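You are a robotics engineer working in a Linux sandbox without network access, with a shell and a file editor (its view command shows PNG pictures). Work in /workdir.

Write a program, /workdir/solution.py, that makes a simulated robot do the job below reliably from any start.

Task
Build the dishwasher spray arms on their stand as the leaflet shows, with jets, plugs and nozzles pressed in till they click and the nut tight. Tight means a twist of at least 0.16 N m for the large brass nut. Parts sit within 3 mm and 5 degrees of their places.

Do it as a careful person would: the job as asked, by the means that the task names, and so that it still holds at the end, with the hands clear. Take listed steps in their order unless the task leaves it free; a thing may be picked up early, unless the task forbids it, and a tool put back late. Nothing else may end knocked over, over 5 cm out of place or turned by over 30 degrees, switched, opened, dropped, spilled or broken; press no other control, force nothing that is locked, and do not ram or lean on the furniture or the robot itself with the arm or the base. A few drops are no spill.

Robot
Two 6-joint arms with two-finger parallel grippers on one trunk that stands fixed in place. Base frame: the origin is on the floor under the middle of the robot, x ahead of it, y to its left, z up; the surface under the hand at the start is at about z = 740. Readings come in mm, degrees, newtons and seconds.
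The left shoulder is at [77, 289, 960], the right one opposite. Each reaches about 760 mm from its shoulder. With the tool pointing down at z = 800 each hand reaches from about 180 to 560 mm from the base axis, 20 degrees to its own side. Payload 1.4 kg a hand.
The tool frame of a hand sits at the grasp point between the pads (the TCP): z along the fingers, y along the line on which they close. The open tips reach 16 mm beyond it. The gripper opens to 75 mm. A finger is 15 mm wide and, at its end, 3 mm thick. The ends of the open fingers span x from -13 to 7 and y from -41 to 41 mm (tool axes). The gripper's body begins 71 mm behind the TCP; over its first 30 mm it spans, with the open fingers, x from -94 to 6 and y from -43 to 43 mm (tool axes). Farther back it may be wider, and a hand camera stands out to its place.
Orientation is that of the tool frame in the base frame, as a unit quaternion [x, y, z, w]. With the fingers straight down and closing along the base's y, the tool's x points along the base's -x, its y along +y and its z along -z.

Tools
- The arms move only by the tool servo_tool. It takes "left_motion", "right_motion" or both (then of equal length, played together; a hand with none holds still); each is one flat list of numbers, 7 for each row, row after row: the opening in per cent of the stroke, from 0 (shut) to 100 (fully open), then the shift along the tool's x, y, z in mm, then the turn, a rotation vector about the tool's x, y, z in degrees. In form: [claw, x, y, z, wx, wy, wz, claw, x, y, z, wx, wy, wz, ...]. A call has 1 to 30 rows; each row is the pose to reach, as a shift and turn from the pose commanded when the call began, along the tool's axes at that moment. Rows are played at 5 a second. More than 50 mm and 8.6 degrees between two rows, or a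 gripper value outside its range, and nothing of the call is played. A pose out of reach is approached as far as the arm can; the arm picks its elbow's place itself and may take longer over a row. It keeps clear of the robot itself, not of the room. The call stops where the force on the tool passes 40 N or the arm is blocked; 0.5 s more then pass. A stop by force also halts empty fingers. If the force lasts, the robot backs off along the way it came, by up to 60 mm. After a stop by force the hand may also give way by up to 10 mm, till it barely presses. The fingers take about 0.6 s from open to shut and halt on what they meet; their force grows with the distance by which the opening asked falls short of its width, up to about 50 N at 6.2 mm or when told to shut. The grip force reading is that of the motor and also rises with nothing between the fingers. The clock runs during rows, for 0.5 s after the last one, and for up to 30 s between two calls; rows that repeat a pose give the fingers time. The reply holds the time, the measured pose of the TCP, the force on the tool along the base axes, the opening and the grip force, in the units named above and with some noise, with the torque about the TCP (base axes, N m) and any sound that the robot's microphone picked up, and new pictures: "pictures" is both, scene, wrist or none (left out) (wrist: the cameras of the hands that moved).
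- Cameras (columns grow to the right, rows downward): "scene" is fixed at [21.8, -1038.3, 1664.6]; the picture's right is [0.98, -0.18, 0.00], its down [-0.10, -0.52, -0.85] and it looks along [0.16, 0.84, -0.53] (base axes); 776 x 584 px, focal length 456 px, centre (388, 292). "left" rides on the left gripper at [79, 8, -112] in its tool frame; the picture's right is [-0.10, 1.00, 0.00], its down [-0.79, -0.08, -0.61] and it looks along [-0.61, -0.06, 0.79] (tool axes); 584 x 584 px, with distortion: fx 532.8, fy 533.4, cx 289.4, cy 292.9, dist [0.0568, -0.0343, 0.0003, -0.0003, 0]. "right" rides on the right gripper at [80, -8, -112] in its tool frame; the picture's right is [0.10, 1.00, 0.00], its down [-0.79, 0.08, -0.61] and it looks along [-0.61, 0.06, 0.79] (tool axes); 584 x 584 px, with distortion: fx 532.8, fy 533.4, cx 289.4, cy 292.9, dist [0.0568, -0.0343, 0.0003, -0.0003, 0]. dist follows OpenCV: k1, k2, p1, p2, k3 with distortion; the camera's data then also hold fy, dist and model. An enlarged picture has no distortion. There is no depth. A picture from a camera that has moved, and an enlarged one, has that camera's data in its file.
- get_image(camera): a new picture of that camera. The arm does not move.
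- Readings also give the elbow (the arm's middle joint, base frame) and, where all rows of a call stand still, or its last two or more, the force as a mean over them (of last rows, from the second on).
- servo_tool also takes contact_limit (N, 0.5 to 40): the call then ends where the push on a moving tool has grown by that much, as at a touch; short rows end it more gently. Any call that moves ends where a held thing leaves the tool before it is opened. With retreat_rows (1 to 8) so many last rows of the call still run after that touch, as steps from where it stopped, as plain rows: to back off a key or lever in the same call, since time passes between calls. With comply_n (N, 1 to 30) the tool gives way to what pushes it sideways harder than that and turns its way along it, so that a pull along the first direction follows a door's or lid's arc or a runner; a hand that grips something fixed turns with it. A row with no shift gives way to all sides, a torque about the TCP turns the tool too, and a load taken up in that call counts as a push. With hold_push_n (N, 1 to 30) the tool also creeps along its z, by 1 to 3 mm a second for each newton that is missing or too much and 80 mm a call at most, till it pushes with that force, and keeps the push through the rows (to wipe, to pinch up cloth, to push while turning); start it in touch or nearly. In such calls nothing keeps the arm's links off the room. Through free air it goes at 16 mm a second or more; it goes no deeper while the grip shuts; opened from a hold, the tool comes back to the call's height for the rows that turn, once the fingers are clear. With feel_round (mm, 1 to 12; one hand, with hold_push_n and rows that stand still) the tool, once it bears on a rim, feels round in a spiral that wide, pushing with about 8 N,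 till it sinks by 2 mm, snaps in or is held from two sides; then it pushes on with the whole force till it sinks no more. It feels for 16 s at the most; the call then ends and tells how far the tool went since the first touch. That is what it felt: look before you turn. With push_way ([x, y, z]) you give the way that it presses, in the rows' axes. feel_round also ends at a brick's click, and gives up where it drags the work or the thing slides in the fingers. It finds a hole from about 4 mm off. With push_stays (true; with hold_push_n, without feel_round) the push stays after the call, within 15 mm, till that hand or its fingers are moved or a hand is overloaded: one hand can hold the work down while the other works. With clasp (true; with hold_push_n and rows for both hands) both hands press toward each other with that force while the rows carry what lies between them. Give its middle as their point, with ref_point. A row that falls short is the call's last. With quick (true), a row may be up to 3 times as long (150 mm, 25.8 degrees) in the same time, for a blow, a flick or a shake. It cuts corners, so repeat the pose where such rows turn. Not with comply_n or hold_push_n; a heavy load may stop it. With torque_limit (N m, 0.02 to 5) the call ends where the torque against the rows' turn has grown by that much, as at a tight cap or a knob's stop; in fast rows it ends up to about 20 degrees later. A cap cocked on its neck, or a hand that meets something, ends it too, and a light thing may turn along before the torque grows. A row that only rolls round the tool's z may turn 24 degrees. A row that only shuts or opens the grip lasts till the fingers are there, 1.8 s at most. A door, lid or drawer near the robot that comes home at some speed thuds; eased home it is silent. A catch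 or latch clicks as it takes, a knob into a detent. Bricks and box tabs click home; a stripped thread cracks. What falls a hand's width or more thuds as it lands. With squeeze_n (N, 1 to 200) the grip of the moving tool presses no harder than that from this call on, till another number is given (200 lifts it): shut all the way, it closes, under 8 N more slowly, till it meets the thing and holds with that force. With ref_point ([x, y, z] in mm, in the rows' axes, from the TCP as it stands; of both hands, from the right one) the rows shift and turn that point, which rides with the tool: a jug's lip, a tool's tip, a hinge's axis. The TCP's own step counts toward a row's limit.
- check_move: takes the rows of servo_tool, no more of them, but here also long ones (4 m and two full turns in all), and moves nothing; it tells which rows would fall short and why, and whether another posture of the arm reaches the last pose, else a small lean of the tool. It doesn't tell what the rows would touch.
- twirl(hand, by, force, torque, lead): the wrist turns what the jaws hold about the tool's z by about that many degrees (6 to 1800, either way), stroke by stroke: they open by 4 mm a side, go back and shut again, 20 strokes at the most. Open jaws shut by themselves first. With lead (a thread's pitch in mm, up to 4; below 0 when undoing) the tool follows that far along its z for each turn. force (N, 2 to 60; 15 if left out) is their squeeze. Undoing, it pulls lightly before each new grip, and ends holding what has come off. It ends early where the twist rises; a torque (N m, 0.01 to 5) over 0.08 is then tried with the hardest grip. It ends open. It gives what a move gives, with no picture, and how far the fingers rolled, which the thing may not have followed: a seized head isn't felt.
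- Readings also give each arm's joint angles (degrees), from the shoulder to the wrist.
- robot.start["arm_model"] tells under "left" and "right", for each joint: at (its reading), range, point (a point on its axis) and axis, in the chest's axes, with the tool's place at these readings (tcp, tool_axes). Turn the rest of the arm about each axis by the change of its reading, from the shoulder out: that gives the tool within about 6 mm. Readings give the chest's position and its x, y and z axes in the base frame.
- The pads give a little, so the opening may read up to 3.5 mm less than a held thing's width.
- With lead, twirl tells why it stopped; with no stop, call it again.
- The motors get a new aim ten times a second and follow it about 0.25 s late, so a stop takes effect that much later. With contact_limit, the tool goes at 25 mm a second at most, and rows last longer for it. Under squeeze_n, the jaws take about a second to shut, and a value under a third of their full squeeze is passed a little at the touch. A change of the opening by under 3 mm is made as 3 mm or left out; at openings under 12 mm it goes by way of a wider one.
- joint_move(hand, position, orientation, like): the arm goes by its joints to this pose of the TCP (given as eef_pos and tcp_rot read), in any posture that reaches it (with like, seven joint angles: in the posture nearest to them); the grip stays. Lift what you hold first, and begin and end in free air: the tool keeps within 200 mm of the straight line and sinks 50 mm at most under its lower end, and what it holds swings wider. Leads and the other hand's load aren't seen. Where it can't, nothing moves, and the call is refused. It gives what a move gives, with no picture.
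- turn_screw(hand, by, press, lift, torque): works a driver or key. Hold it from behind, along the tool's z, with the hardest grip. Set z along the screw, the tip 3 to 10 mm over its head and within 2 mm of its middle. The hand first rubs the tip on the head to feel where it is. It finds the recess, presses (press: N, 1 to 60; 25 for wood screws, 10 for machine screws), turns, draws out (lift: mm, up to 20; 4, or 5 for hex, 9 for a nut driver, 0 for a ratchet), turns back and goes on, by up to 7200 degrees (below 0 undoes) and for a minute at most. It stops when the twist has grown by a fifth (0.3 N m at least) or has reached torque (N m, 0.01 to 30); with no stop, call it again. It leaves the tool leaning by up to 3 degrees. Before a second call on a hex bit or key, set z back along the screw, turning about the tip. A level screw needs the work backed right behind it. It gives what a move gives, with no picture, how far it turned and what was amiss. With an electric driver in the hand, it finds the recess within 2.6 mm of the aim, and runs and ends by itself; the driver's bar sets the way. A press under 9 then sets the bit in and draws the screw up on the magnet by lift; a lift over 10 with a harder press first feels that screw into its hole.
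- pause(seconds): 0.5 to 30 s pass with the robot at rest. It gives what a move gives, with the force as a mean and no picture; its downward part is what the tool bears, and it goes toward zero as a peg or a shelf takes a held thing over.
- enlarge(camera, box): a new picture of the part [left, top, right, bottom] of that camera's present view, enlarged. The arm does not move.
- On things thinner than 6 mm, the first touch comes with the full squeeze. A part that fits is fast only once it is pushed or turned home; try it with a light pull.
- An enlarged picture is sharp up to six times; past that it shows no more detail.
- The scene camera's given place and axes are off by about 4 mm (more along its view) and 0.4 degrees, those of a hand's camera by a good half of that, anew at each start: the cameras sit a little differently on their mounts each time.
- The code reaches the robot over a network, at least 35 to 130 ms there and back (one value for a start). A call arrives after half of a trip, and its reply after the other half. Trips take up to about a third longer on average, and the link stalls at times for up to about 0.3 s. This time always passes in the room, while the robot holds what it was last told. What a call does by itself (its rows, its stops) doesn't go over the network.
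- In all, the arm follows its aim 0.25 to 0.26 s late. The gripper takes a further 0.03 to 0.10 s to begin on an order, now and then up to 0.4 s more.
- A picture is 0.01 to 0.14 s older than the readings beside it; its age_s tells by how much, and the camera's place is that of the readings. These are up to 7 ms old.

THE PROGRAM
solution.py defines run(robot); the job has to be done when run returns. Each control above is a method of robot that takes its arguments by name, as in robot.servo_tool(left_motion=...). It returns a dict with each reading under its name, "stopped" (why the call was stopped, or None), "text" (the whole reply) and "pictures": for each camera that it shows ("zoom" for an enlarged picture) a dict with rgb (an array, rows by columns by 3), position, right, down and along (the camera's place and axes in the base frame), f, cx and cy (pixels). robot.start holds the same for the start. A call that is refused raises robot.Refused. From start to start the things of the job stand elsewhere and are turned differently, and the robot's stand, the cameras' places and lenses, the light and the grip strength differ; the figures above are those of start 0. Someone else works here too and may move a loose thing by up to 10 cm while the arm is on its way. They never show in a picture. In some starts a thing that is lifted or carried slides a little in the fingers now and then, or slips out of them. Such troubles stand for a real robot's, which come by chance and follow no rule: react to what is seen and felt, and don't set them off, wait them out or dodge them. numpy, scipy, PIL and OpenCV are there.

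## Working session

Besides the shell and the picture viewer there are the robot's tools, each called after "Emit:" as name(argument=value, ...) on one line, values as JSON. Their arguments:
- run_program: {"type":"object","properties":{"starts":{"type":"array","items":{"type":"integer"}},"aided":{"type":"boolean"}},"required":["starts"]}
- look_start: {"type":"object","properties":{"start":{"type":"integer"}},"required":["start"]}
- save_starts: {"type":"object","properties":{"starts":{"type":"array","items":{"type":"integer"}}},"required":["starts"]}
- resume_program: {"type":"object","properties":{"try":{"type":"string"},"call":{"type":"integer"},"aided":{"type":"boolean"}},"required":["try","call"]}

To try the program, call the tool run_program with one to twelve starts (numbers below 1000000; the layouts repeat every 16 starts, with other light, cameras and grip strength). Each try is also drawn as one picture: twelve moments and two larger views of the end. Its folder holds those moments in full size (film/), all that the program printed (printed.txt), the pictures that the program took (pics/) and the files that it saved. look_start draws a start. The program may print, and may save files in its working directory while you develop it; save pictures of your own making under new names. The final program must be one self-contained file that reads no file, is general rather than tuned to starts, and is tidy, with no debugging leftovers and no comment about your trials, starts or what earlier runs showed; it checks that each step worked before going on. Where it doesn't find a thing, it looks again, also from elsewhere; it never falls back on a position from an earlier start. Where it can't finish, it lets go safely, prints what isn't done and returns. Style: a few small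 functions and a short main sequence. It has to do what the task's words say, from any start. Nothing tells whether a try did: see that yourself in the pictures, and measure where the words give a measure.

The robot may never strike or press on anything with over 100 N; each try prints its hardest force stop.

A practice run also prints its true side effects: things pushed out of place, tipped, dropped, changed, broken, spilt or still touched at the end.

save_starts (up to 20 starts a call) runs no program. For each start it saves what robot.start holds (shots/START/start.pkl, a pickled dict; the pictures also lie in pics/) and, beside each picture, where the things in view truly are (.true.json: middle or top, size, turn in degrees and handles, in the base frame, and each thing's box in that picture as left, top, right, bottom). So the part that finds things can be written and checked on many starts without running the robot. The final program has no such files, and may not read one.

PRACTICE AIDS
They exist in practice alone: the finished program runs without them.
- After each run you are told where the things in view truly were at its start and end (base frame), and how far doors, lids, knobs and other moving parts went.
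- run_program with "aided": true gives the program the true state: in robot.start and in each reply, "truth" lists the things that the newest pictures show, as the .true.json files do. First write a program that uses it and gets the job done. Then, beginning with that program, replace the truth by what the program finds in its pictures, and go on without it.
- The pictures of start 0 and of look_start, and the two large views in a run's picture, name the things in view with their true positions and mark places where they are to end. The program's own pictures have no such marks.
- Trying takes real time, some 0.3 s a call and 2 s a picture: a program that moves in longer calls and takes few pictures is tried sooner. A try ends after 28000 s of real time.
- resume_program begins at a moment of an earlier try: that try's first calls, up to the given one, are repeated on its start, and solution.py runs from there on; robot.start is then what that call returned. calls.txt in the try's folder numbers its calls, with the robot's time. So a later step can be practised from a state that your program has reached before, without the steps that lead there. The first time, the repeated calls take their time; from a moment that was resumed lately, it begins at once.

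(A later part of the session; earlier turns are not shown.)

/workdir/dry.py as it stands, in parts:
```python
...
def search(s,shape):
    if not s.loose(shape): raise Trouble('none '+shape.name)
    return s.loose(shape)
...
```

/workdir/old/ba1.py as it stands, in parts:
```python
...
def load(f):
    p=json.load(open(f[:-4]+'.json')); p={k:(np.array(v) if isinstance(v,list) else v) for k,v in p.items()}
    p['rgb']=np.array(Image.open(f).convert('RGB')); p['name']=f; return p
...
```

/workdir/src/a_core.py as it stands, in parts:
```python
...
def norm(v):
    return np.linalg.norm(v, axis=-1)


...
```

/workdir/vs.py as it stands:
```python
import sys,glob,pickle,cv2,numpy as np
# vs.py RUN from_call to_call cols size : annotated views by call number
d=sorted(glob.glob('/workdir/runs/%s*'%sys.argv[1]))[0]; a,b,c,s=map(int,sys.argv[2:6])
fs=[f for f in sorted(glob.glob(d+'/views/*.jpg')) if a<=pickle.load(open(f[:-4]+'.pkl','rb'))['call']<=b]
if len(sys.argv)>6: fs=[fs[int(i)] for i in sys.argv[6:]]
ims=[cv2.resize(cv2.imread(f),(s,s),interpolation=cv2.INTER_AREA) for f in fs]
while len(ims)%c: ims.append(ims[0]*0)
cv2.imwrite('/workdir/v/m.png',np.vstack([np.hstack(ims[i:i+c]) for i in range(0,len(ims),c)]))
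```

View /workdir/v/m.png

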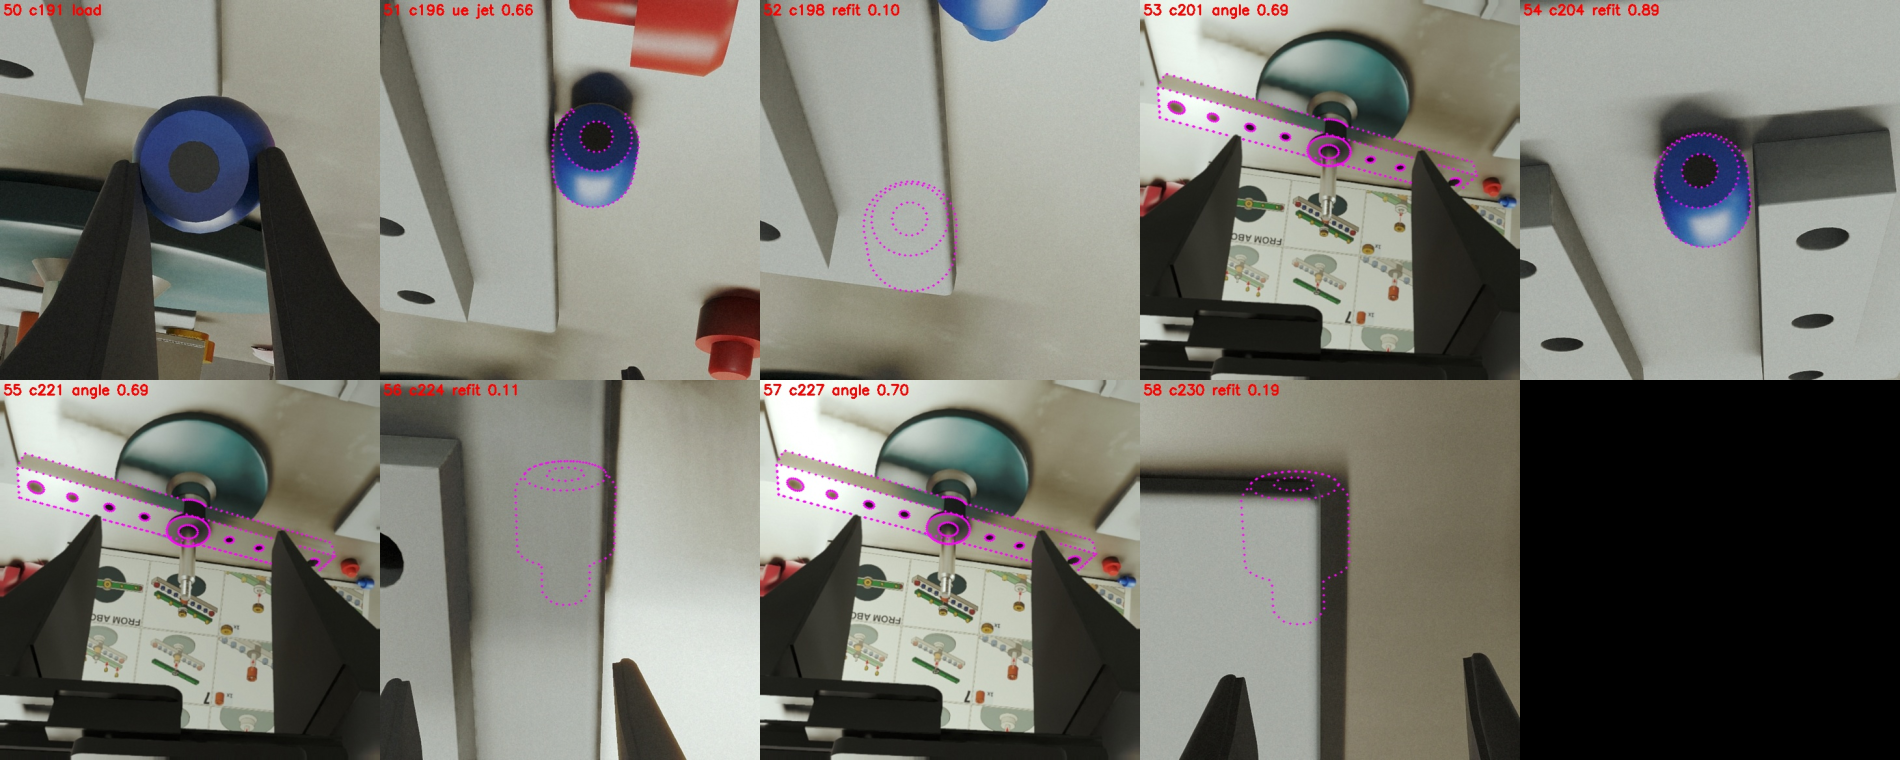

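```bash
cd /workdir && python vs.py 044_start91 140 197 5 380; ls runs/044_start91/film runs/044_start91/pics | head -40; sed -n 78,100p runs/044_start91/notes.txt | cut -c1-200
```

```text
runs/044_start91/film:
00_0s.png
01_56s.png
02_164s.png
03_264s.png
04_423s.png
05_657s.png
06_1018s.png
07_1262s.png
08_1554s.png
09_1917s.png
10_2619s.png
11_2906s.png

runs/044_start91/pics:
000_left.json
000_left.png
000_right.json
000_right.png
000_scene.json
000_scene.png
004_left.json
004_left.png
006_left.json
006_left.png
009_left.json
009_left.png
011_left.json
011_left.png
014_left.json
014_left.png
016_left.json
016_left.png
019_left.json
019_left.png
023_right.json
023_right.png
025_right.json
025_right.png
028_right.json
[136 492s] direct blue jet [435.3  368.29 748.06] 0.76 left
[139 497s] refit blue jet [435.2  367.88 748.89] [-0.1  -0.41  0.83] [-0.76 -0.28  0.21] 0.78
[151 505s] placed left 1.99 [1.07 0.23 1.56]
[152 506s] gripped left 1.99 14.1 [0.87 0.19 1.42]
[154 510s] load blue jet [ 0.45 -0.2  14.5 ] [ 0.17 -0.2  -0.46] [0.1  0.14 0.1 ] 0.77 1 14.1
[154 510s] setting left 0.48
[154 510s] held -45.46 [ 1.88 -0.2  -0.02]
[157 519s] load blue jet [ 0.34 -0.18 14.68] [-0.11  0.01  0.18] [-0.17  0.2  -0.18] 0.76 1 14.1
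[157 519s] measure [ 7.09  0.65 14.78] [ 3.88 -0.28] [ 0.41 -1.48 -1.11] 82.2 1 0.77
[157 519s] landing 11.24 15.23
[160 524s] load blue jet [ 0.15 -0.21 14.97] [-0.19 -0.03  0.29] [ 0.17  0.02 -0.02] 0.73 1 14.1
[160 527s] measure [-1.   -2.03  5.45] [ 4.3  -0.05] [ 0.09 -1.27 -1.13] 82.2 1 0.73
[160 527s] landing 0.73 5.67
[164 533s] load blue jet [ 0.16 -0.21 14.97] [ 0.01  0.01 -0.  ] [ 0.04  0.03 -0.14] 0.72 1 14.1
[164 534s] measure [-0.53 -0.52  3.45] [5.55 0.62] [ 0.94 -1.84 -1.11] 82.3 1 0.77
[164 534s] landing 0.66 4.07
[167 538s] load blue jet [ 0.21 -0.22 14.9 ] [ 0.05 -0.01 -0.07] [ 0.11 -0.01 -0.06] 0.74 1 14.1
[167 539s] measure [-1.29 -1.2   3.76] [5.05 0.05] [ 0.78 -1.67 -1.08] 82.3 1 0.74
[167 539s] landing 0.26 4.62
[170 545s] descended [ 0.53 -0.95 -7.69] [-3.7, 8.4, 1.9]
[171 547s] load blue jet [ 0.47 -0.2  14.63] [ 0.26  0.02 -0.27] [ 0.03  0.6  -0.04] 0.76 1 14.1
[171 549s] miss [-0.02 -0.21 -0.69] [ 4.5  -1.86] [ 0.69 -1.01 -6.64] 0.87
[172 552s] push 7 [-1.68 -0.75 -5.46] [0.6, -2.1, 8.3] 14.1
```

View /workdir/v/m.png

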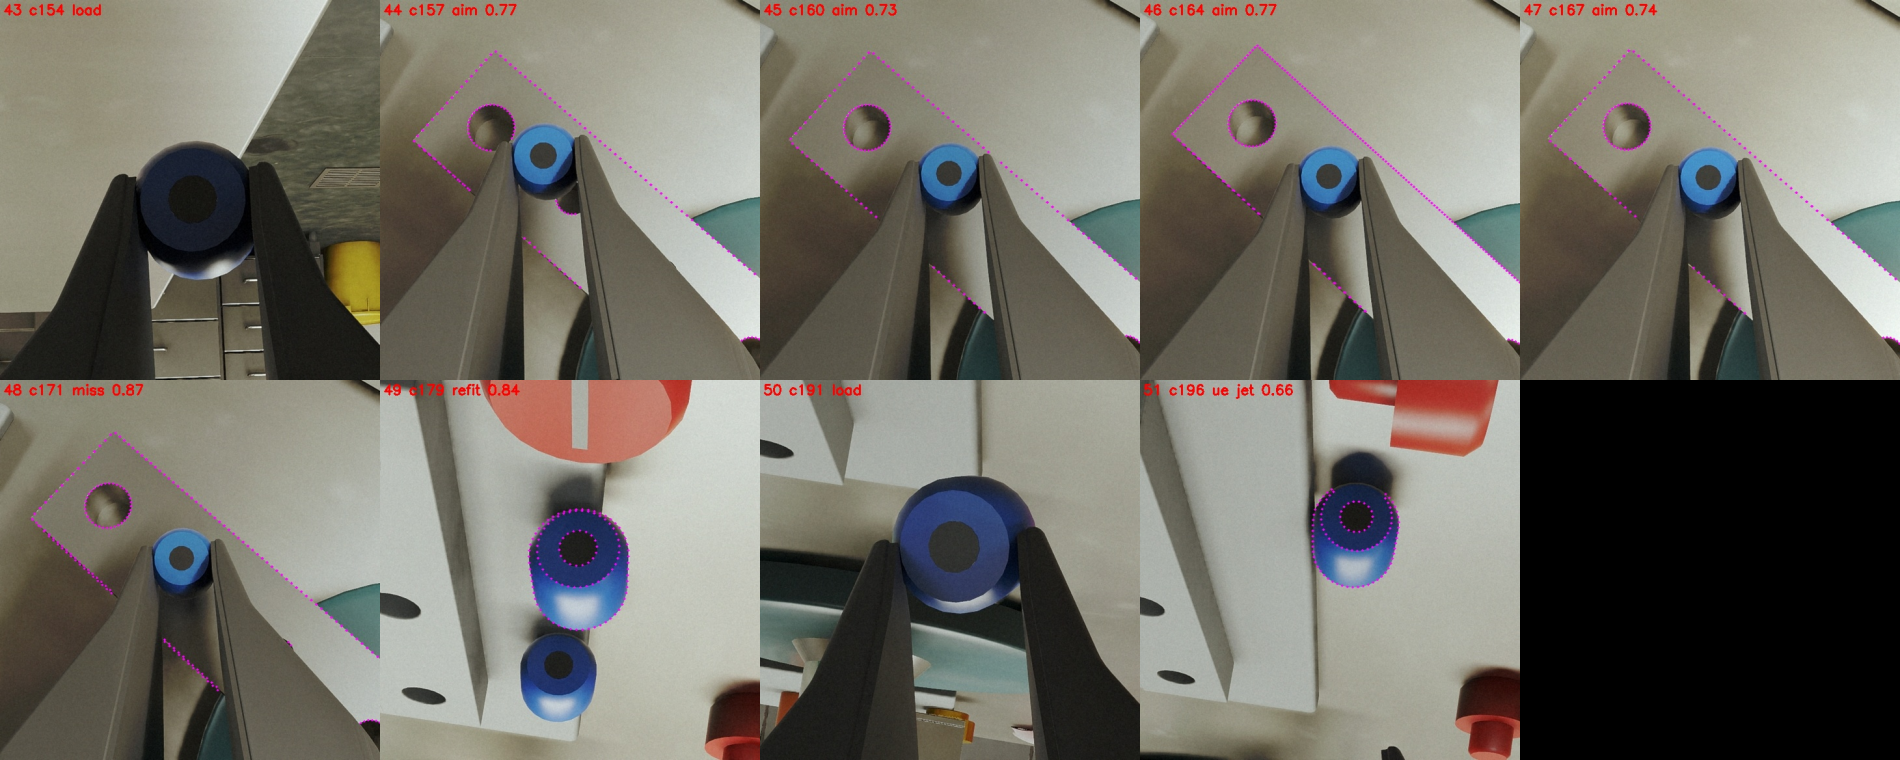

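View /workdir/runs/044_start91/film.png

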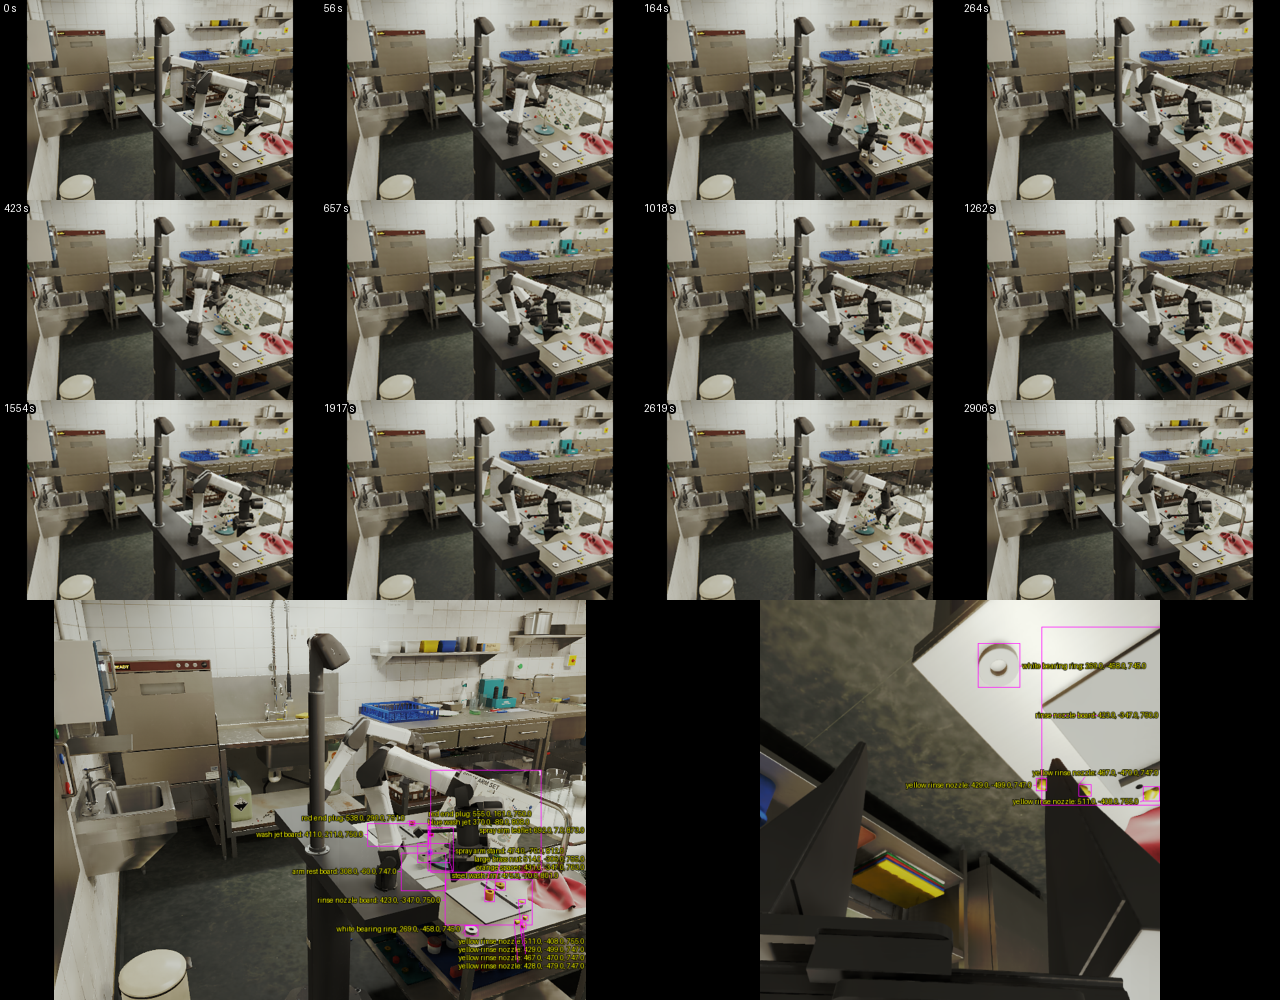

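```bash
cd /workdir && cat > q40.py <<'E'
import sys,pickle,re,numpy as np
L=pickle.load(open('/workdir/runs/%s/log.pkl'%sys.argv[1],'rb')); a,b=int(sys.argv[2]),int(sys.argv[3]); key=sys.argv[4]
seen=[]
for i,(n,k,o) in enumerate(L[:b]):
    if n in('get_image','enlarge'):
        for t in o.get('truth',[]):
            if re.search(key,t['name']):
                c=np.array(t['centre'])
                if not any(nm==t['name'] and np.linalg.norm(c-p)<3 for nm,p in seen):
                    seen.append((t['name'],c))
                    if i>=a: print(i+1,t['name'],c,t['yaw'],t['tilt'])
    if i>=a and o.get('heard'): print(i+1,'heard',o['heard'])
E
python q40.py 044_start91 0 340 'jet|plug'; python - <<'E'
import pickle,numpy as np
np.set_printoptions(precision=1,suppress=True,linewidth=200)
L=pickle.load(open('/workdir/runs/044_start91/log.pkl','rb'))
for i in list(range(177,222)):
    n,k,o=L[i]
    print(i+1,n,[x for x in k if 'motion' in x],len(k.get('left_motion',[]))//7,o.get('time_s'),o.get('left_eef_pos'),o.get('left_opening'),o.get('left_wrist_force'),o.get('heard',''))
E
```

```text
3 blue wash jet [504. 195. 756.] -158.0 90
3 red end plug [555. 161. 750.] -133.0 180
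3 wash jet board [412. 225. 750.] -86.0 0
18 blue wash jet [504. 243. 756.] -158.0 90
18 red end plug [500. 306. 758.] 96.0 0
61 blue wash jet [439. 283. 756.] -160.0 90
61 blue wash jet [259. 265. 748.] 41.0 90
65 blue wash jet [440. 370. 748.] -79.0 90
65 blue wash jet [333. 319. 756.] -76.0 90
154 blue wash jet [438. 370. 785.] -80.0 90
157 blue wash jet [488.  43. 833.] 61.0 4
160 blue wash jet [490.  34. 824.] 60.0 5
164 blue wash jet [488.  35. 822.] 61.0 6
171 blue wash jet [490.  36. 812.] 60.0 3
174 heard snap
179 blue wash jet [488.  35. 810.] 58.0 1
191 blue wash jet [502. 243. 785.] -2.0 71
191 blue wash jet [582. 200. 748.] -177.0 90
191 red end plug [507. 306. 751.] 94.0 90
196 blue wash jet [504. 247. 748.] 3.0 90
216 heard thud, thud
221 blue wash jet [768. 221. 748.] -2.0 90
221 blue wash jet [529.  68. 748.] -63.0 90
221 red end plug [538. 290. 751.] 90.0 90
247 blue wash jet [259. 266. 788.] 40.0 90
252 blue wash jet [312. -26. 756.] -9.0 90
264 blue wash jet [311. -25. 794.] -9.0 90
266 blue wash jet [488.   8. 837.] -83.0 5
269 blue wash jet [485.   3. 825.] -83.0 5
275 blue wash jet [490.  35. 804.] 57.0 3
275 blue wash jet [485.   4. 814.] -84.0 3
277 heard snap
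284 blue wash jet [484.   3. 809.] -82.0 0
296 wash jet board [411. 211. 750.] -91.0 0
327 blue wash jet [578. 200. 784.] -177.0 90
332 blue wash jet [303. -26. 756.] 160.0 90
178 servo_tool ['left_motion'] 24 313.6 [505.0, 260.6, 809.8] 27.4 [0.7, -0.1, 2.1] 
179 enlarge [] 0 None None None None 
180 servo_tool ['left_motion'] 5 315.4 [504.7, 258.6, 778.9] 27.4 [1.1, 0.4, 1.2] 
181 servo_tool ['left_motion'] 5 317.0 [502.4, 257.4, 762.0] 27.4 [1.2, 0.2, 1.6] 
182 servo_tool ['left_motion'] 1 317.8 [503.0, 256.9, 762.5] 27.4 [-6.9, -1.4, 0.1] 
183 servo_tool ['left_motion'] 1 318.6 [508.9, 257.5, 766.0] 27.4 [-5.7, -2.0, 0.1] 
184 servo_tool ['left_motion'] 1 319.4 [509.6, 257.0, 765.7] 27.4 [3.9, 0.5, 1.5] 
185 servo_tool ['left_motion'] 1 320.2 [507.3, 256.8, 762.8] 27.4 [4.0, 0.4, 0.7] 
186 servo_tool ['left_motion'] 1 321.0 [507.1, 256.6, 763.1] 27.4 [-4.9, -1.2, 0.3] 
187 servo_tool ['left_motion'] 1 321.8 [506.9, 256.8, 765.0] 27.4 [-4.9, -1.9, 0.1] 
188 servo_tool ['left_motion'] 1 322.6 [506.7, 256.9, 765.1] 27.4 [3.3, 1.5, 0.8] 
189 servo_tool ['left_motion'] 5 324.2 [504.7, 258.0, 765.3] 14.1 [-2.9, -1.5, -0.2] 
190 servo_tool ['left_motion'] 6 326.0 [503.3, 257.3, 802.4] 14.1 [-0.2, 0.2, -4.1] 
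191 enlarge [] 0 None None None None 
192 servo_tool ['left_motion'] 4 328.0 [503.9, 257.6, 809.4] 14.1 [-0.1, -0.4, -3.3] 
193 servo_tool ['left_motion'] 8 330.2 [503.0, 256.2, 769.9] 14.1 [-0.2, -0.4, 2.1] 
194 servo_tool ['left_motion'] 5 331.8 [503.0, 257.0, 770.8] 27.0 [-0.2, -1.0, 0.0] 
195 servo_tool ['left_motion'] 6 333.6 [504.1, 273.6, 811.7] 27.0 [0.5, -1.0, -3.7] 
196 enlarge [] 0 None None None None 
197 servo_tool ['left_motion'] 6 336.5 [503.9, 208.4, 808.8] 21.1 [7.9, 1.1, -1.1] 
198 enlarge [] 0 None None None None 
199 servo_tool ['left_motion'] 22 342.2 [212.2, 457.4, 955.5] 21.1 [4.3, 1.8, 2.5] 
200 servo_tool ['right_motion'] 0 345.8 [211.8, 457.5, 955.3] 21.1 [2.6, 2.3, 1.8] 
201 get_image [] 0 None None None None 
202 servo_tool ['right_motion'] 0 351.1 [211.4, 457.3, 955.2] 21.1 [3.2, 2.3, 1.7] 
203 servo_tool ['left_motion'] 24 356.5 [436.4, 299.5, 809.9] 21.1 [-5.1, -1.0, 2.0] 
204 enlarge [] 0 None None None None 
205 servo_tool ['left_motion'] 5 358.4 [435.0, 297.4, 782.1] 21.1 [-0.2, 1.3, 2.9] 
206 servo_tool ['left_motion'] 5 359.9 [433.5, 297.6, 769.8] 20.7 [-0.8, 1.3, 5.0] 
207 servo_tool ['left_motion'] 1 360.7 [435.1, 295.7, 770.0] 20.7 [1.3, 3.8, 5.3] 
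208 servo_tool ['left_motion'] 1 361.5 [434.9, 296.6, 769.2] 20.7 [1.8, 4.9, 7.9] 
209 servo_tool ['left_motion'] 1 362.3 [435.0, 296.9, 769.0] 20.7 [2.7, 3.4, 7.4] 
210 servo_tool ['left_motion'] 1 363.1 [435.4, 298.1, 768.1] 20.7 [2.3, 3.5, 6.2] 
211 servo_tool ['left_motion'] 1 363.9 [435.4, 298.2, 767.9] 20.7 [2.7, 3.9, 7.0] 
212 servo_tool ['left_motion'] 1 364.7 [435.4, 298.3, 767.8] 20.7 [3.6, 4.5, 5.8] 
213 servo_tool ['left_motion'] 1 365.5 [435.5, 298.7, 767.6] 20.7 [2.8, 2.8, 6.8] 
214 servo_tool ['left_motion'] 5 367.1 [436.1, 299.1, 768.2] 13.7 [-0.9, -0.2, 2.2] 
215 servo_tool ['left_motion'] 6 368.8 [435.8, 299.3, 787.5] 0.0 [-0.2, 0.7, -0.8] 
216 servo_tool ['left_motion'] 5 370.4 [435.8, 299.3, 787.4] 0.0 [-0.6, -0.8, 0.1] thud, thud
217 joint_move [] 0 371.2 [435.9, 299.5, 787.3] 0.0 [-0.7, -0.1, -1.3] 
218 joint_move [] 0 372.0 [435.9, 299.5, 787.3] 0.0 [0.5, -1.1, 0.2] 
219 servo_tool ['left_motion'] 23 377.3 [212.6, 456.3, 957.3] 0.0 [2.8, 2.7, 0.8] 
220 servo_tool ['right_motion'] 0 381.0 [212.0, 456.3, 957.2] 0.0 [2.9, 2.6, 0.4] 
221 get_image [] 0 None None None None 
222 servo_tool ['right_motion'] 0 388.9 [211.3, 456.0, 956.6] 0.0 [3.2, 2.1, 2.0] 
```

```bash
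cd /workdir && grep -l "left the tool" runs/0*/notes.txt | while read f; do echo $f; grep -B3 -A2 "STOP.*left the tool" $f | cut -c1-170; done | head -120; echo; grep -c "thud" runs/04[0-4]*/notes.txt | grep -v ":0"
```

```text
runs/029_start0/notes.txt
[90 368s] stroke 2 gap [0.73 0.14 0.7 ] [536.94 -77.23 875.09] 0.82 0.79 [([532.0, -80.0, 812.0], 69.0), ([533.0, -79.0, 850.0], -152.0)]
[93 383s]    sq 10 31.3 29.2 9.5 [0.15 0.72 1.31] torque 0.15 [-7.2 -6.9  0.3] [ 0.54  2.35 -3.13  2.58 -0.96  1.72] 
[97 391s] stroke 3 gap [0.86 0.23 0.09] [536.75 -77.28 874.61] 0.77 0.82 [([532.0, -80.0, 812.0], 69.0), ([533.0, -79.0, 850.0], -152.0)]
[100 409s] STOP stopped in row 2 (right hand): the held thing left the tool; the commanded pose is now the measured one
[100 409s] TEXT stopped in row 2 (right hand): the held thing left the tool; the commanded pose is now the measured one
[100 409s]  ~~~~~~~~~~~^^^^^^^^^^^^^^^^
runs/031_start0/notes.txt
[18 177s] 20 20 -23.08 7.4 torque 0.14 [ 1.6  -2.42  2.27] [-6.87 -0.12 -8.64] 
[19 179s] 20 24 -27.31 7.4 torque 0.14 [ 1.83 -2.67  1.93] [-7.13  0.2  -8.54] 
[20 182s] 20 28 -31.4 7.4 torque 0.15 [ 2.03 -2.35  1.93] [-7.15  0.13 -8.09] 
[21 183s] STOP stopped in row 3 (right hand): the held thing left the tool; the commanded pose is now the measured one
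[21 183s] TEXT stopped in row 3 (right hand): the held thing left the tool; the commanded pose is now the measured one
[21 183s] ^^^^^^^^^^^^^^^^^^^^^^^^^^^^
runs/036_start42/notes.txt
[113 394s] direct steel wash arm [387.05  82.33 765.39] 0.06 left
[116 404s] refit steel wash arm [387.12  80.49 766.31] [ 0.07 -1.84  0.92] [-0.02  1.03  0.14] 0.69
[123 411s] gripped left 0.59 39.4 [-0.22  0.46 -0.35]
[124 413s] STOP stopped in row 6 (left hand): the held thing left the tool; the commanded pose is now the measured one
[124 413s] TEXT stopped in row 6 (left hand): the held thing left the tool; the commanded pose is now the measured one
[124 413s] TROUBLE the left arm was stopped in row 6 (left hand): the held thing left the tool; the commanded pose is now the measured one
runs/037_start49/notes.txt
[435 745s] TEXT stopped in row 5 (left hand): the arm was blocked (hand on something outside); the commanded pose is now the measured one
[435 745s] TROUBLE the left arm was stopped in row 5 (left hand): the arm was blocked (hand on something outside); the commanded pose is now the measured one
[436 747s] TEXT stops so far: 1
[437 751s] STOP stopped in row 10 (left hand): the held thing left the tool; the commanded pose is now the measured one
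[437 751s] TEXT stops so far: 1
[437 751s] TEXT stopped in row 10 (left hand): the held thing left the tool; the commanded pose is now the measured one
runs/037_start53/notes.txt
[93 271s] TROUBLE the white ring is not held properly
[95 277s] find stand 0.51
[95 278s] setting left 0.32 39.71
[96 280s] STOP stopped in row 3 (left hand): the held thing left the tool; the commanded pose is now the measured one
[96 280s] TEXT heard: thud
[96 280s] TEXT stopped in row 3 (left hand): the held thing left the tool; the commanded pose is now the measured one
runs/040_start59/notes.txt
[528 1215s] load blue jet [-2.39  0.12 18.67] [ 0.23  0.19 -0.51] [-1.46 -0.8  -0.87] 0.71 1 13.8
[528 1216s] measure [-1.66  0.36  4.15] [10.22 -0.13] [-1.26 -0.39  0.42] 126.3 1 0.84
[528 1216s] landing 0.61 3.53
[530 1218s] STOP stopped in row 1 (left hand): the held thing left the tool; the commanded pose is now the measured one
[530 1218s] TEXT heard: thud
[530 1218s] TEXT stopped in row 1 (left hand): the held thing left the tool; the commanded pose is now the measured one
runs/042_start69/notes.txt
[110 369s] placed left 0.64 [-0.42  0.45  0.08]
[111 371s] gripped left 0.64 39.7 [-0.44  0.42  0.09]
[112 373s] TROUBLE the steel wash arm is not held properly 
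[113 374s] STOP stopped in row 1 (left hand): the held thing left the tool; the commanded pose is now the measured one
[113 374s] TEXT stopped in row 1 (left hand): the held thing left the tool; the commanded pose is now the measured one
[113 375s] setting left 0.04
runs/044_start80/notes.txt
[1074 3992s] stroke 28 0.51 29.3 [0.05, 0.08, -0.1] snap
[1078 4009s] stroke 29 0.0 0.0 [0.09, 0.04, 0.11] snap
[1081 4018s] nut [535.19 -78.28 875.66] 0.88 0.79 0.78 []
[1084 4027s] STOP stopped in row 5 (right hand): the held thing left the tool; the commanded pose is now the measured one
[1084 4027s] TEXT stopped in row 5 (right hand): the held thing left the tool; the commanded pose is now the measured one
[1084 4027s] stroke 30 0.88 0.0 [0.01, 0.01, -0.02] snap
runs/044_start89/notes.txt
[1056 3590s] stroke 19 1.05 30.7 [0.0, 0.11, 0.11] snap
[1060 3618s] stroke 20 0.63 31.0 [0.01, 0.01, 0.1] snap
[1063 3625s] nut [530.01 -68.87 875.58] 0.29 0.76 0.82 []
[1066 3650s] STOP stopped in row 22 (right hand): the held thing left the tool; the commanded pose is now the measured one
[1066 3650s] TEXT stopped in row 22 (right hand): the held thing left the tool; the commanded pose is now the measured one
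[1066 3650s] stroke 21 0.29 10.2 [0.05, 0.01, -0.03] snap
runs/044_start91/notes.txt
[204 618s] refit blue jet [436.23 285.23 756.96] [-2.09 -1.76  0.46] [-0.1  -0.28 -0.03] 0.89
[213 627s] placed left 1.46 [-1.27 -1.14  0.81]
[214 629s] gripped left 1.46 13.7 [-0.67 -0.72  1.32]
[215 630s] STOP stopped in row 3 (left hand): the held thing left the tool; the commanded pose is now the measured one
[215 630s] TEXT stopped in row 3 (left hand): the held thing left the tool; the commanded pose is now the measured one
[215 630s] TROUBLE the left arm was stopped in row 3 (left hand): the held thing left the tool; the commanded pose is now the measured one 

runs/040_start59/notes.txt:1
runs/040_start64/notes.txt:2
runs/044_start83/notes.txt:1
runs/044_start91/notes.txt:1
```

```bash
cd /workdir && cat src/g_plan.py src/d_world.py; sed -n 225,288p src/c_fit.py
```

```text
# ---------------------------------------------------------------- choosing how to hold things

PINCH = np.array([2.0, 0.0, 11.5])      # where the fingertips hold small things
Goal = collections.namedtuple("Goal", "T leans azimuths heights")
Grasp = collections.namedtuple("Grasp", "cost hand held gap")


def holding(shape, lean):
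    """A thing's pose in the tool's frame, when the fingers lean like this against its axis."""
    if shape in PUSH_FITS and abs(lean) < 65 * DEG:
        return inverse(placed(leaning(0, lean), np.array([-1.2, 0, 14.3]), UP * min(abs(lean) / (20 * DEG) - 1.95, 0.5)))
    depth = PINCH if shape.top < 7.9 else np.array([0, 0, 6])
    return inverse(placed(leaning(0, lean), depth, UP * max(shape.top - 6, 0) / 2 * (abs(lean) < 40 * DEG)))


def squared(shape, held):
    """A pose in the tool's frame as the jaws leave it: in the middle, and square to the pads."""
    if abs(held[1, 2]) > 0.7:
        way = np.array([0, np.sign(held[1, 2]), 0])
        return frame(held[:3, 3] * (1, 0, 1) - way * (shape.top + shape.bottom) / 2, way, held[:3, 0])
    return frame(held[:3, 3] * (1, 0, 1), held[:3, 2] * (1, 0, 1), held[:3, 0])


def width_held(shape, held):
    return shape.top - shape.bottom if abs(held[1, 2]) > 0.7 else shape.width


def tool_poses(thing, lean, wide):
    """The tool poses that take a thing with this lean against its axis, or end to end if lean is None."""
    shape, T = thing.shape, thing.T
    if wide and abs(T[2, 2]) < 0.2:
        skewed = [Thing(shape, pose(thing.place) @ turn(2, skew * DEG) @ pose(axes=T[:3, :3])) for skew in (0, -20, 20)]
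        return [tool for other in skewed for tool in tool_poses(other, lean, False)]
    if lean is None:
        middle = carry(T, UP * (shape.top + shape.bottom) / 2)
        return [placed(leaning(bearing(T[:3, 2]) + side * np.pi / 2, lean * DEG), PINCH, middle)
                for side in (-1, 1) for lean in (0, 20, 38) if abs(T[2, 2]) < 0.2]
    if shape.is_arm:
        roll = np.arcsin(T[2, 1])
        turns = [turn(0, -roll * share) @ turn(2, spin) for spin in (0, np.pi) for share in ((0, 0.4) if abs(roll) > 0.15 else (1,))]
    elif abs(T[2, 2]) > 0.9:
        turns = [turn(2, spin * DEG) for spin in range(0, 360, 15)]
    else:
        turns = [turn(2, bearing(T[2, :3]) + spin * DEG) for spin in (0, 180, 14, -14, 166, 194)]
    poses = [T @ spin @ inverse(holding(shape, lean)) for spin in turns]
    return [tool for tool in poses if tool[2, 2] < -0.55]


class Planner:
    """Weighs the ways to take one thing and to bring it to its goal."""

    def __init__(self, bench, shape, goal):
        self.bench, self.shape, self.goal = bench, shape, goal
        self.onward = {(hand, lean): cost for hand in bench.hands for lean, extra in goal.leans.items()
                       if (cost := extra + self.setting(hand, holding(shape, lean * DEG))[0]) < np.inf}

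    def setting(self, hand, held):
        """The best tool pose that holds the thing upright at the goal, after its cost."""
        room = Room(self.bench.things, hand, self.shape.width + (4 if self.shape in PUSH_FITS else 10))
        if self.shape.is_arm:
            room.balls = np.vstack([room.balls, [ball for ball in held_balls(Thing(self.shape, held)) if norm(ball[:3]) > 50]])
        tools = [self.goal.T @ upright(held, 0, azimuth) for azimuth in self.goal.azimuths]
        return min(((room.cost(tool, self.goal.heights), tool) for tool in tools), key=cheapest)

    def grasps(self, thing, options, least=0.0):
        """For each (hand, lean) that can take the thing as it lies, the best grasp."""
        found, rooms = {}, {}
        for hand, lean in options:
            final = lean is not None and self.shape in PUSH_FITS and abs(lean) < 65
            for tool, (spare, extra) in itertools.product(tool_poses(thing, lean and lean * DEG, least < 0), ((11, 0), (5, 0.5))):
                gap = width_held(self.shape, inverse(tool) @ thing.T) + spare
                if hand.solve(tool, 3 * DEG) is None:
                    continue
                if (hand, gap) not in rooms:
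                    rooms[hand, gap] = Room([other for other in self.bench.things if other is not self.subject], hand, gap)
                for rise in (0,) if final else (0, 1.5, 3):
                    cost = rooms[hand, gap].cost(up(tool, rise), least=least) + extra + 0.2 * rise + 2 * tool[2, 1] ** 2
                    if cost < found.get((hand, lean), (np.inf,))[0]:
                        found[hand, lean] = Grasp(cost, hand, inverse(up(tool, rise)) @ thing.T, gap)
                    if cost < 2:
                        break
        return found

    def direct(self, thing, subject=None):
        """The best grasp that takes the thing straight to the goal; its cost is that of the whole way."""
        self.subject = subject or thing
        ways = [grasp._replace(cost=grasp.cost + self.onward[option]) for option, grasp in self.grasps(thing, self.onward).items()]
        return min(ways, key=cheapest, default=Grasp(np.inf, None, None, 0))

    def detour(self, thing, grasps=None):
        """The best way to lay the thing down elsewhere first: (cost, grasp, the tool's pose there)."""
        self.subject = thing
        options = list(itertools.product(self.bench.hands, [*range(-135, 136, 15), None]))
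        grasps = grasps or (self.grasps(thing, options) or self.grasps(thing, options, -2.5)).values()
        others = [other for other in self.bench.things if other is not thing]
        spots, known, ways = clear_spots(self.bench, others), {}, [(np.inf, None, None)]
        for grasp in sorted(grasps, key=cheapest):
            room, held = Room(others, grasp.hand, grasp.gap), squared(self.shape, grasp.held)
            tried = [way for way in ways[1:] if way[1].hand is grasp.hand]
            if len({id(way[1]) for way in tried}) >= 3 or grasp.cost > min(ways, key=cheapest)[0]:
                continue
            for (index, spot), azimuth in itertools.product(enumerate(spots), range(0, 360, 20)):
                tool, resting = laid_down(self.shape, held, spot, azimuth * DEG)
                cost = np.inf if tool is None else grasp.cost + room.cost(tool)
                if cost < np.inf:
                    key = index, round(bearing(resting[:3, 2]) / (10 * DEG)) * (resting[2, 2] < 0.5), round(resting[2, 2])
                    if key not in known:
                        known[key] = min(self.direct(Thing(self.shape, resting), thing).cost, 9 + abs(spot[1]) / 200)
                    ways.append((cost + known[key], grasp, tool))
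        return min(ways, key=cheapest)


def upright(held, place, azimuth):
    """The tool pose that holds a thing upright at a place, with the fingers in the plane of this azimuth."""
    return pose(place) @ turn(2, azimuth - bearing(inverse(held)[:3, 1]) + np.pi / 2) @ inverse(held)


def laid_down(shape, held, spot, azimuth):
    """The tool pose that lays a held part down on a spot, and the pose that the part comes to rest in."""
    slope = np.arctan2(*(leaning(0, 0) @ held)[[0, 2], 2])
    if abs(held[1, 2]) > 0.7:
        leans = [10 * DEG]
    elif shape in PUSH_FITS:
        leans = [slope - np.sign(slope) * tilt * DEG for tilt in (90, 105)]
    else:
        leans = [slope] + [half_turn(slope)] * (shape is not NUT) + [slope - np.sign(slope) * np.pi / 2] * int(held[2, 2] > 0)
    lean = next((lean for lean in leans if -33 * DEG < lean < 47 * DEG), min(leans, key=abs))
    if abs(lean) > 50 * DEG:
        return None, None
    axes = leaning(azimuth, lean)
    part = pose(spot, (axes @ held)[:3, :3])
    axis = part[:3, 2]
    resting = pose(spot) if abs(axis[2]) > 0.9 else frame(spot, flat(axis), UP)
    part, resting = (up(T, spot[2] - carry(T, shape.cloud)[:, 2].min()) for T in (part, resting))
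    return up(part, 1.2) @ inverse(held), resting


def clear_spots(bench, things):
    """Some level places, well inside the table and apart from each other, where a part can be laid down."""
    corners = np.vstack([carry(thing.T, thing.shape.bodies[0]) for thing in bench.loose(STAND, JET_BOARD, NOZZLE_BOARD, REST)])
    hull = cv2.convexHull(np.float32(corners[:, :2]))
    grid = np.array([(x, y, 0.0) for x in range(240, 700, 12) for y in range(-520, 560, 12)
                     if cv2.pointPolygonTest(hull, (x, y), True) > 24])
    grid[:, 2] = bench.floor(grid)
    room = np.zeros(len(grid))
    for radius in (20, 27, 35, 45):
        level = np.all([abs(bench.floor(grid + step) - grid[:, 2]) < 1 for step in circle(radius, 0, count=20)], axis=0)
        room += level * (room == (radius > 20) * room.max())
    for thing in things:
        if thing.shape in PARTS or thing.shape.is_arm or thing.shape is STAND:
            near = [norm((grid - point)[:, :2]) for point in carry(thing.T, thing.shape.cloud[::4])]
            line = carry(thing.T, np.outer(np.linspace(-1, 1, 21), (thing.shape.radius, 0, 0)))
            room[np.min(near + [norm((grid - point)[:, :2]) - 12 for point in line], axis=0) < 30] = 0
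    spots = []
    for index in np.argsort(abs(grid[:, 1]) / 300 - room):
        if room[index] and all(norm(grid[index] - spot) > 75 for spot in spots):
            spots.append(grid[index])
    return spots[:14]


# ---------------------------------------------------------------- keeping clear of things

class Thing:
    def __init__(self, shape, T):
        self.shape, self.T = shape, T
        self.view, self.badly_held = None, False

    @property
    def place(self):
        return self.T[:3, 3]

    def top_at(self, points):
        """The height of the thing's top over these points; zero beside it."""
        heights, local = np.zeros(len(points)), carry(inverse(self.T), points)
        for to_solid, half, rounding in self.shape.solids:
            inside = norm(np.maximum(abs(carry(to_solid, local)) - half, 0)[:, :2]) <= rounding
            heights = np.maximum(heights, inside * (self.place[2] - to_solid[2, 3] + half[2]))
        return heights

    def balls(self):
        """Balls (x, y, z, radius) that stand for the thing while it is carried."""
        radius = (self.shape.top - self.shape.bottom) / 2
        if self.shape.is_arm:
            return np.array([(x, 0, 0, radius + 4) for x in np.arange(-1, 1.01, 0.125) * self.shape.radius])
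        return np.array([(0, 0, self.shape.bottom + radius, max(radius, self.shape.radius))])


FINGER_BALLS = np.array([(x, thick / 2, z, thick / 2) for z, thick, count in (
    (14.5, 3, 3), (9, 4, 4), (3, 5, 4), (-5, 7, 5), (-15, 10, 5), (-28, 16, 5), (-43, 22, 4), (-58, 28, 4))
    for x in np.linspace(z - 20.5 + thick * 0.7, 7 - thick / 2, count)])
BODY_BALLS = np.array([(x, y, -83, 16) for x in (-82, -57, -32, -7) for y in (-31, -10, 10, 31)]
                      + [(x, y, -122, 32) for x in (-70, -20) for y in (-22, 22)] + [(-44, 0, -166, 45), (35, 0, -125, 24)])
WAYS_OUT = unit([way for way in itertools.product((-1, 0, 1), (-1, 0, 1), (0, 1)) if any(way)])


def held_balls(load):
    balls = load.balls()
    return np.column_stack([carry(load.T, balls[:, :3]), balls[:, 3]])


def hand_balls(hand, gap, load=None):
    balls = [(FINGER_BALLS + (0, gap / 2, 0, 0)) * (1, side, 1, 1) for side in (-1, 1)]
    balls += [BODY_BALLS, [(84, 8 * hand.side, -118, 26)]]
    return np.vstack(balls + ([held_balls(load)] if load else []))


class Room:
    """The distances between a hand and some things, the table among them."""

    def __init__(self, things, hand, gap=None, load=None):
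        self.hand, self.balls = hand, hand_balls(hand, hand.gap if gap is None else gap, load)
        solids = [(to_solid @ inverse(thing.T), *rest) for thing in things for to_solid, *rest in thing.shape.solids]
        self.poses, self.halves, self.roundings = (np.array(column) for column in zip(*solids))
        self.spans = norm(self.halves) + self.roundings

    def gaps(self, q):
        frames = links(self.hand.base, q)
        elbow, wrist = frames[2][:3, 3], frames[3][:3, 3]
        points = np.vstack([carry(frames[6], self.balls[:, :3]), wrist, 0.7 * wrist + 0.3 * elbow, 0.4 * wrist + 0.6 * elbow])
        middle = carry(frames[6], (0, 0, -60))
        near = norm(self.poses[:, :3, :3] @ middle + self.poses[:, :3, 3]) < self.spans + 260
        poses = self.poses[near]
        local = abs(poses[:, :3, :3] @ points.T + poses[:, :3, 3:]) - self.halves[near, :, None]
        side = np.hypot(*np.maximum(local[:, :2], 0).transpose(1, 0, 2)) - self.roundings[near, None]
        distance = np.hypot(np.maximum(side, 0), np.maximum(local[:, 2], 0)) + np.minimum(np.maximum(side, local[:, 2]), 0)
        return (distance - np.r_[self.balls[:, 3], 45, 45, 45]).min(1)

    def clearance(self, *path):
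        return min(self.gaps(q).min() for q in path)

    def cost(self, T, heights=(0, 18, 45), least=0.0):
        """How awkward it is for the tool to come straight down to this pose."""
        path = []
        for height in heights:
            path.append(self.hand.solve(up(T, height), 3 * DEG))
            if path[-1] is None:
                return np.inf
        crowding = 0
        for q in path:
            gaps = self.gaps(q)
            if gaps.min() < least:
                return np.inf
            crowding = max(crowding, np.sum(np.exp(-gaps / 2)))
        shunned = sum(2 * np.exp(-(norm(path[1 % len(path)] - q) / (20 * DEG)) ** 2) for q in self.hand.shunned)
        return crowding + shunned + max(self.hand.strain(q) for q in path)

    def escape(self, q, margin):
        """A path on which the hand gets clear of what is near it."""
        path = [q]
        while len(path) < 12 and self.clearance(path[-1]) < margin:
            steps = [(way[2], self.hand.solve(pose(way * 10) @ self.hand.pose(path[-1]), -2 * DEG)) for way in WAYS_OUT]
            steps = [(-min(self.clearance(q), margin + 4) - 2 * rise, q) for rise, q in steps if q is not None]
            if not steps:
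                break
            path.append(min(steps, key=cheapest)[1])
        return path

    def route(self, start, goal, margin=14):
        """A path between two postures that goes up as far as it must."""
        hand, leaving, coming = self.hand, self.escape(start, margin + 3), self.escape(goal, margin + 3)[::-1]
        start, goal = leaving[-1], coming[0]
        margin = min(margin, self.clearance(start, goal) - 1.5)

        def clear(a, b):
            tools = [hand.pose(q) for q in (a, b)]
            count = int(max(norm(tools[0][:3, 3] - tools[1][:3, 3]) / 18, abs(a - b).max() / (5 * DEG))) + 1
            return all(self.clearance(q) > margin for q in np.linspace(a, b, count + 1)[1:])

        def raised(q):
            T, back = hand.pose(q), -heading(q[0])
            lifts = [hand.solve(pose(UP * up + back * out) @ T)
                     for up, out in ((30, 0), (60, 0), (50, 40), (100, 30), (100, 90), (150, 90), (60, 140), (190, 170))]
            lifts += [q - np.eye(6)[1] * angle * DEG for angle in (10, 25)]
            return [q] + [lift for lift in lifts if lift is not None and clear(q, lift)]

        pairs = [(start, goal)] if clear(start, goal) else itertools.product(raised(start), raised(goal))
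        for a, b in sorted(pairs, key=lambda pair: abs(np.diff([start, *pair, goal], axis=0)).max(1).sum()):
            if clear(a, b):
                rising = [] if a is start else hand.sweep(a, start, 25)[:-2]
                across = hand.sweep(goal, a) if b is goal else hand.sweep(b, a)[:-2] + hand.sweep(goal, b, 25)
                return leaving[1:] + rising + across + coming[1:]
        raise Trouble(f"the {hand.name} arm finds no clear way")


def slab(name, T, x, y, low, high):
    return Thing(Shape(name, None, [block(x, y, low, high)]), T)

def push_fit(name, colour, head, stem, length, mark):
    bodies = [turned((head, -6), (head, 4), (head - 1.5, 6)),
              turned((stem, -6), (stem, -4.7 - length), (stem - 1, -6 - length))]
    rims = [(circle(head - 1.48, 6), 1, "any"), (circle(head, -6), -1, "any"), (circle(stem - 1, -6 - length), -1, "any")]
    return Shape(name, colour, bodies, rims + [(circle(mark, 6.2), 1, "any")] * (mark > 0))


def sleeve(name, colour, radius, half):
    body = turned((radius - 0.4, -half), (radius, 0.4 - half), (radius, half - 0.4), (radius - 0.4, half))
    rims = [(circle(r, way * z), way, "any") for r, z in ((7.45, half - 0.72), (radius - 0.3, half)) for way in (-1, 1)]
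    return Shape(name, colour, [body], rims)


def spray_arm(name, colour, length, width, half, hub, weight, holes):
    """Holes are (place along the bar, radius, the part that belongs there)."""
    holes = [(way * x, radius, part) for x, radius, part in holes for way in (-1, 1)]
    face = half - 4
    rims = [(circle(radius, face, x), 1, "hole") for x, radius, _ in holes]
    rims += [(circle(hub, half), 1, "any"), (circle(9, half), 1, "hole"),
             (block(length / 2, width / 2, face, face)[[0, 2, 6, 4]], 1, "any")]
    bodies = [block(length / 2, width / 2, -half, face), turned((hub, -half), (hub, half))]
    return Shape(name, colour, bodies, rims, 1, 2 * hub, [(np.array([x, 0, face]), part) for x, _, part in holes], weight=weight)


def filled(arm, hole, part):
    """The looks of a spray arm with one more part in it."""
    rims = [(loop + hole + UP * 6, 1, kind) for loop, facing, kind in part.rims if facing > 0]
    return Shape(arm.name, arm.colour, arm.bodies + [part.bodies[0] + hole + UP * 6], arm.rims + rims, 1, arm.width,
                 [entry for entry in arm.holes if entry[0][0] != hole[0]], [*arm.inserts, (hole, part)])


def colours_shown(view, arm, T):
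    """For each part in a spray arm, how much of its top shows in its colour where this pose puts it."""
    tops = [(view.pixels(carry(T, hole + circle(part.radius - 3, 12))), part.colour) for hole, part in arm.inserts]
    return [tint(sample(view.smooth, pixels[None]), colour).mean() for pixels, colour in tops]


def board(name, bars):
    """Bars are (place across the board, length, the holes' radius, the holes' places)."""
    rims = [(circle(radius, 20, x) + (0, y, 0), 1, "hole") for y, _, radius, places in bars for x in places]
    bodies = [block(100, 95, 0, 8)] + [block(length / 2, 12, 8, 20, y) for y, length, _, _ in bars]
    return Shape(name, None, bodies, rims + [(body[[1, 3, 7, 5]], 1, "any") for body in bodies])


JET = push_fit("blue jet", "blue", 7.99, 4, 9, 2.98)
PLUG = push_fit("red plug", "red", 10.99, 6, 9, 0)
NOZZLE = push_fit("yellow nozzle", "yellow", 7.03, 3, 8, 1.5)
SPACER = sleeve("orange spacer", "orange", 13.97, 15)
RING = sleeve("white ring", None, 17.97, 5)
NUT = Shape("brass nut", "brass", [turned((15.6, -3.45), (15.6, 7.5)), turned((11.45, -7.5), (11.45, -3.45))],
            [(circle(5.32, 7.5), 1, "hole"), (circle(15.5, 7.5), 1, "any")], width=32)
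SPINDLE = Shape("spindle", None, [turned((6.93, 40), (6.93, 127.2)), turned((6.93, 127.2), (4.5, 129.6)),
                                  turned((3.8, 129.6), (3.8, 144), (3, 145))], [(circle(3, 145), 1, "any")])
STAND = Shape("stand", "teal", [turned((77.7, 0), (77.7, 12), (75.7, 14)), turned((20, 20), (20, 40)), *SPINDLE.bodies],
              [(circle(20, 40), 1, "any"), (circle(26, 14.5), 1, "any")], 1)
WASH_ARM = spray_arm("steel wash arm", None, 300, 34, 11, 20, 2.3,
                     [(42, 4.5, JET), (74, 4.5, JET), (106, 4.5, JET), (136, 6.5, PLUG)])
RINSE_ARM = spray_arm("green rinse arm", "green", 270, 21.85, 8, 16, 0.6, [(60, 3.6, NOZZLE), (120, 3.6, NOZZLE)])
JET_BOARD = board("jet board", [(-59, 82, 6.8, (-25, 25)), (1, 122, 4.8, (-45, 0, 45)), (61, 122, 4.8, (-45, 0, 45))])
NOZZLE_BOARD = board("nozzle board", [(61, 166, 3.7, (-67.5, -22.5, 22.5, 67.5))])
REST = Shape("arm rest", None, [block(155, 50, 0, 8)] + [block(3, 48, 8, 14) + (x, 0, 0) for x in (-90, 90)])
PUSH_FITS = (JET, PLUG, NOZZLE)
PARTS = (*PUSH_FITS, SPACER, NUT, RING)
```

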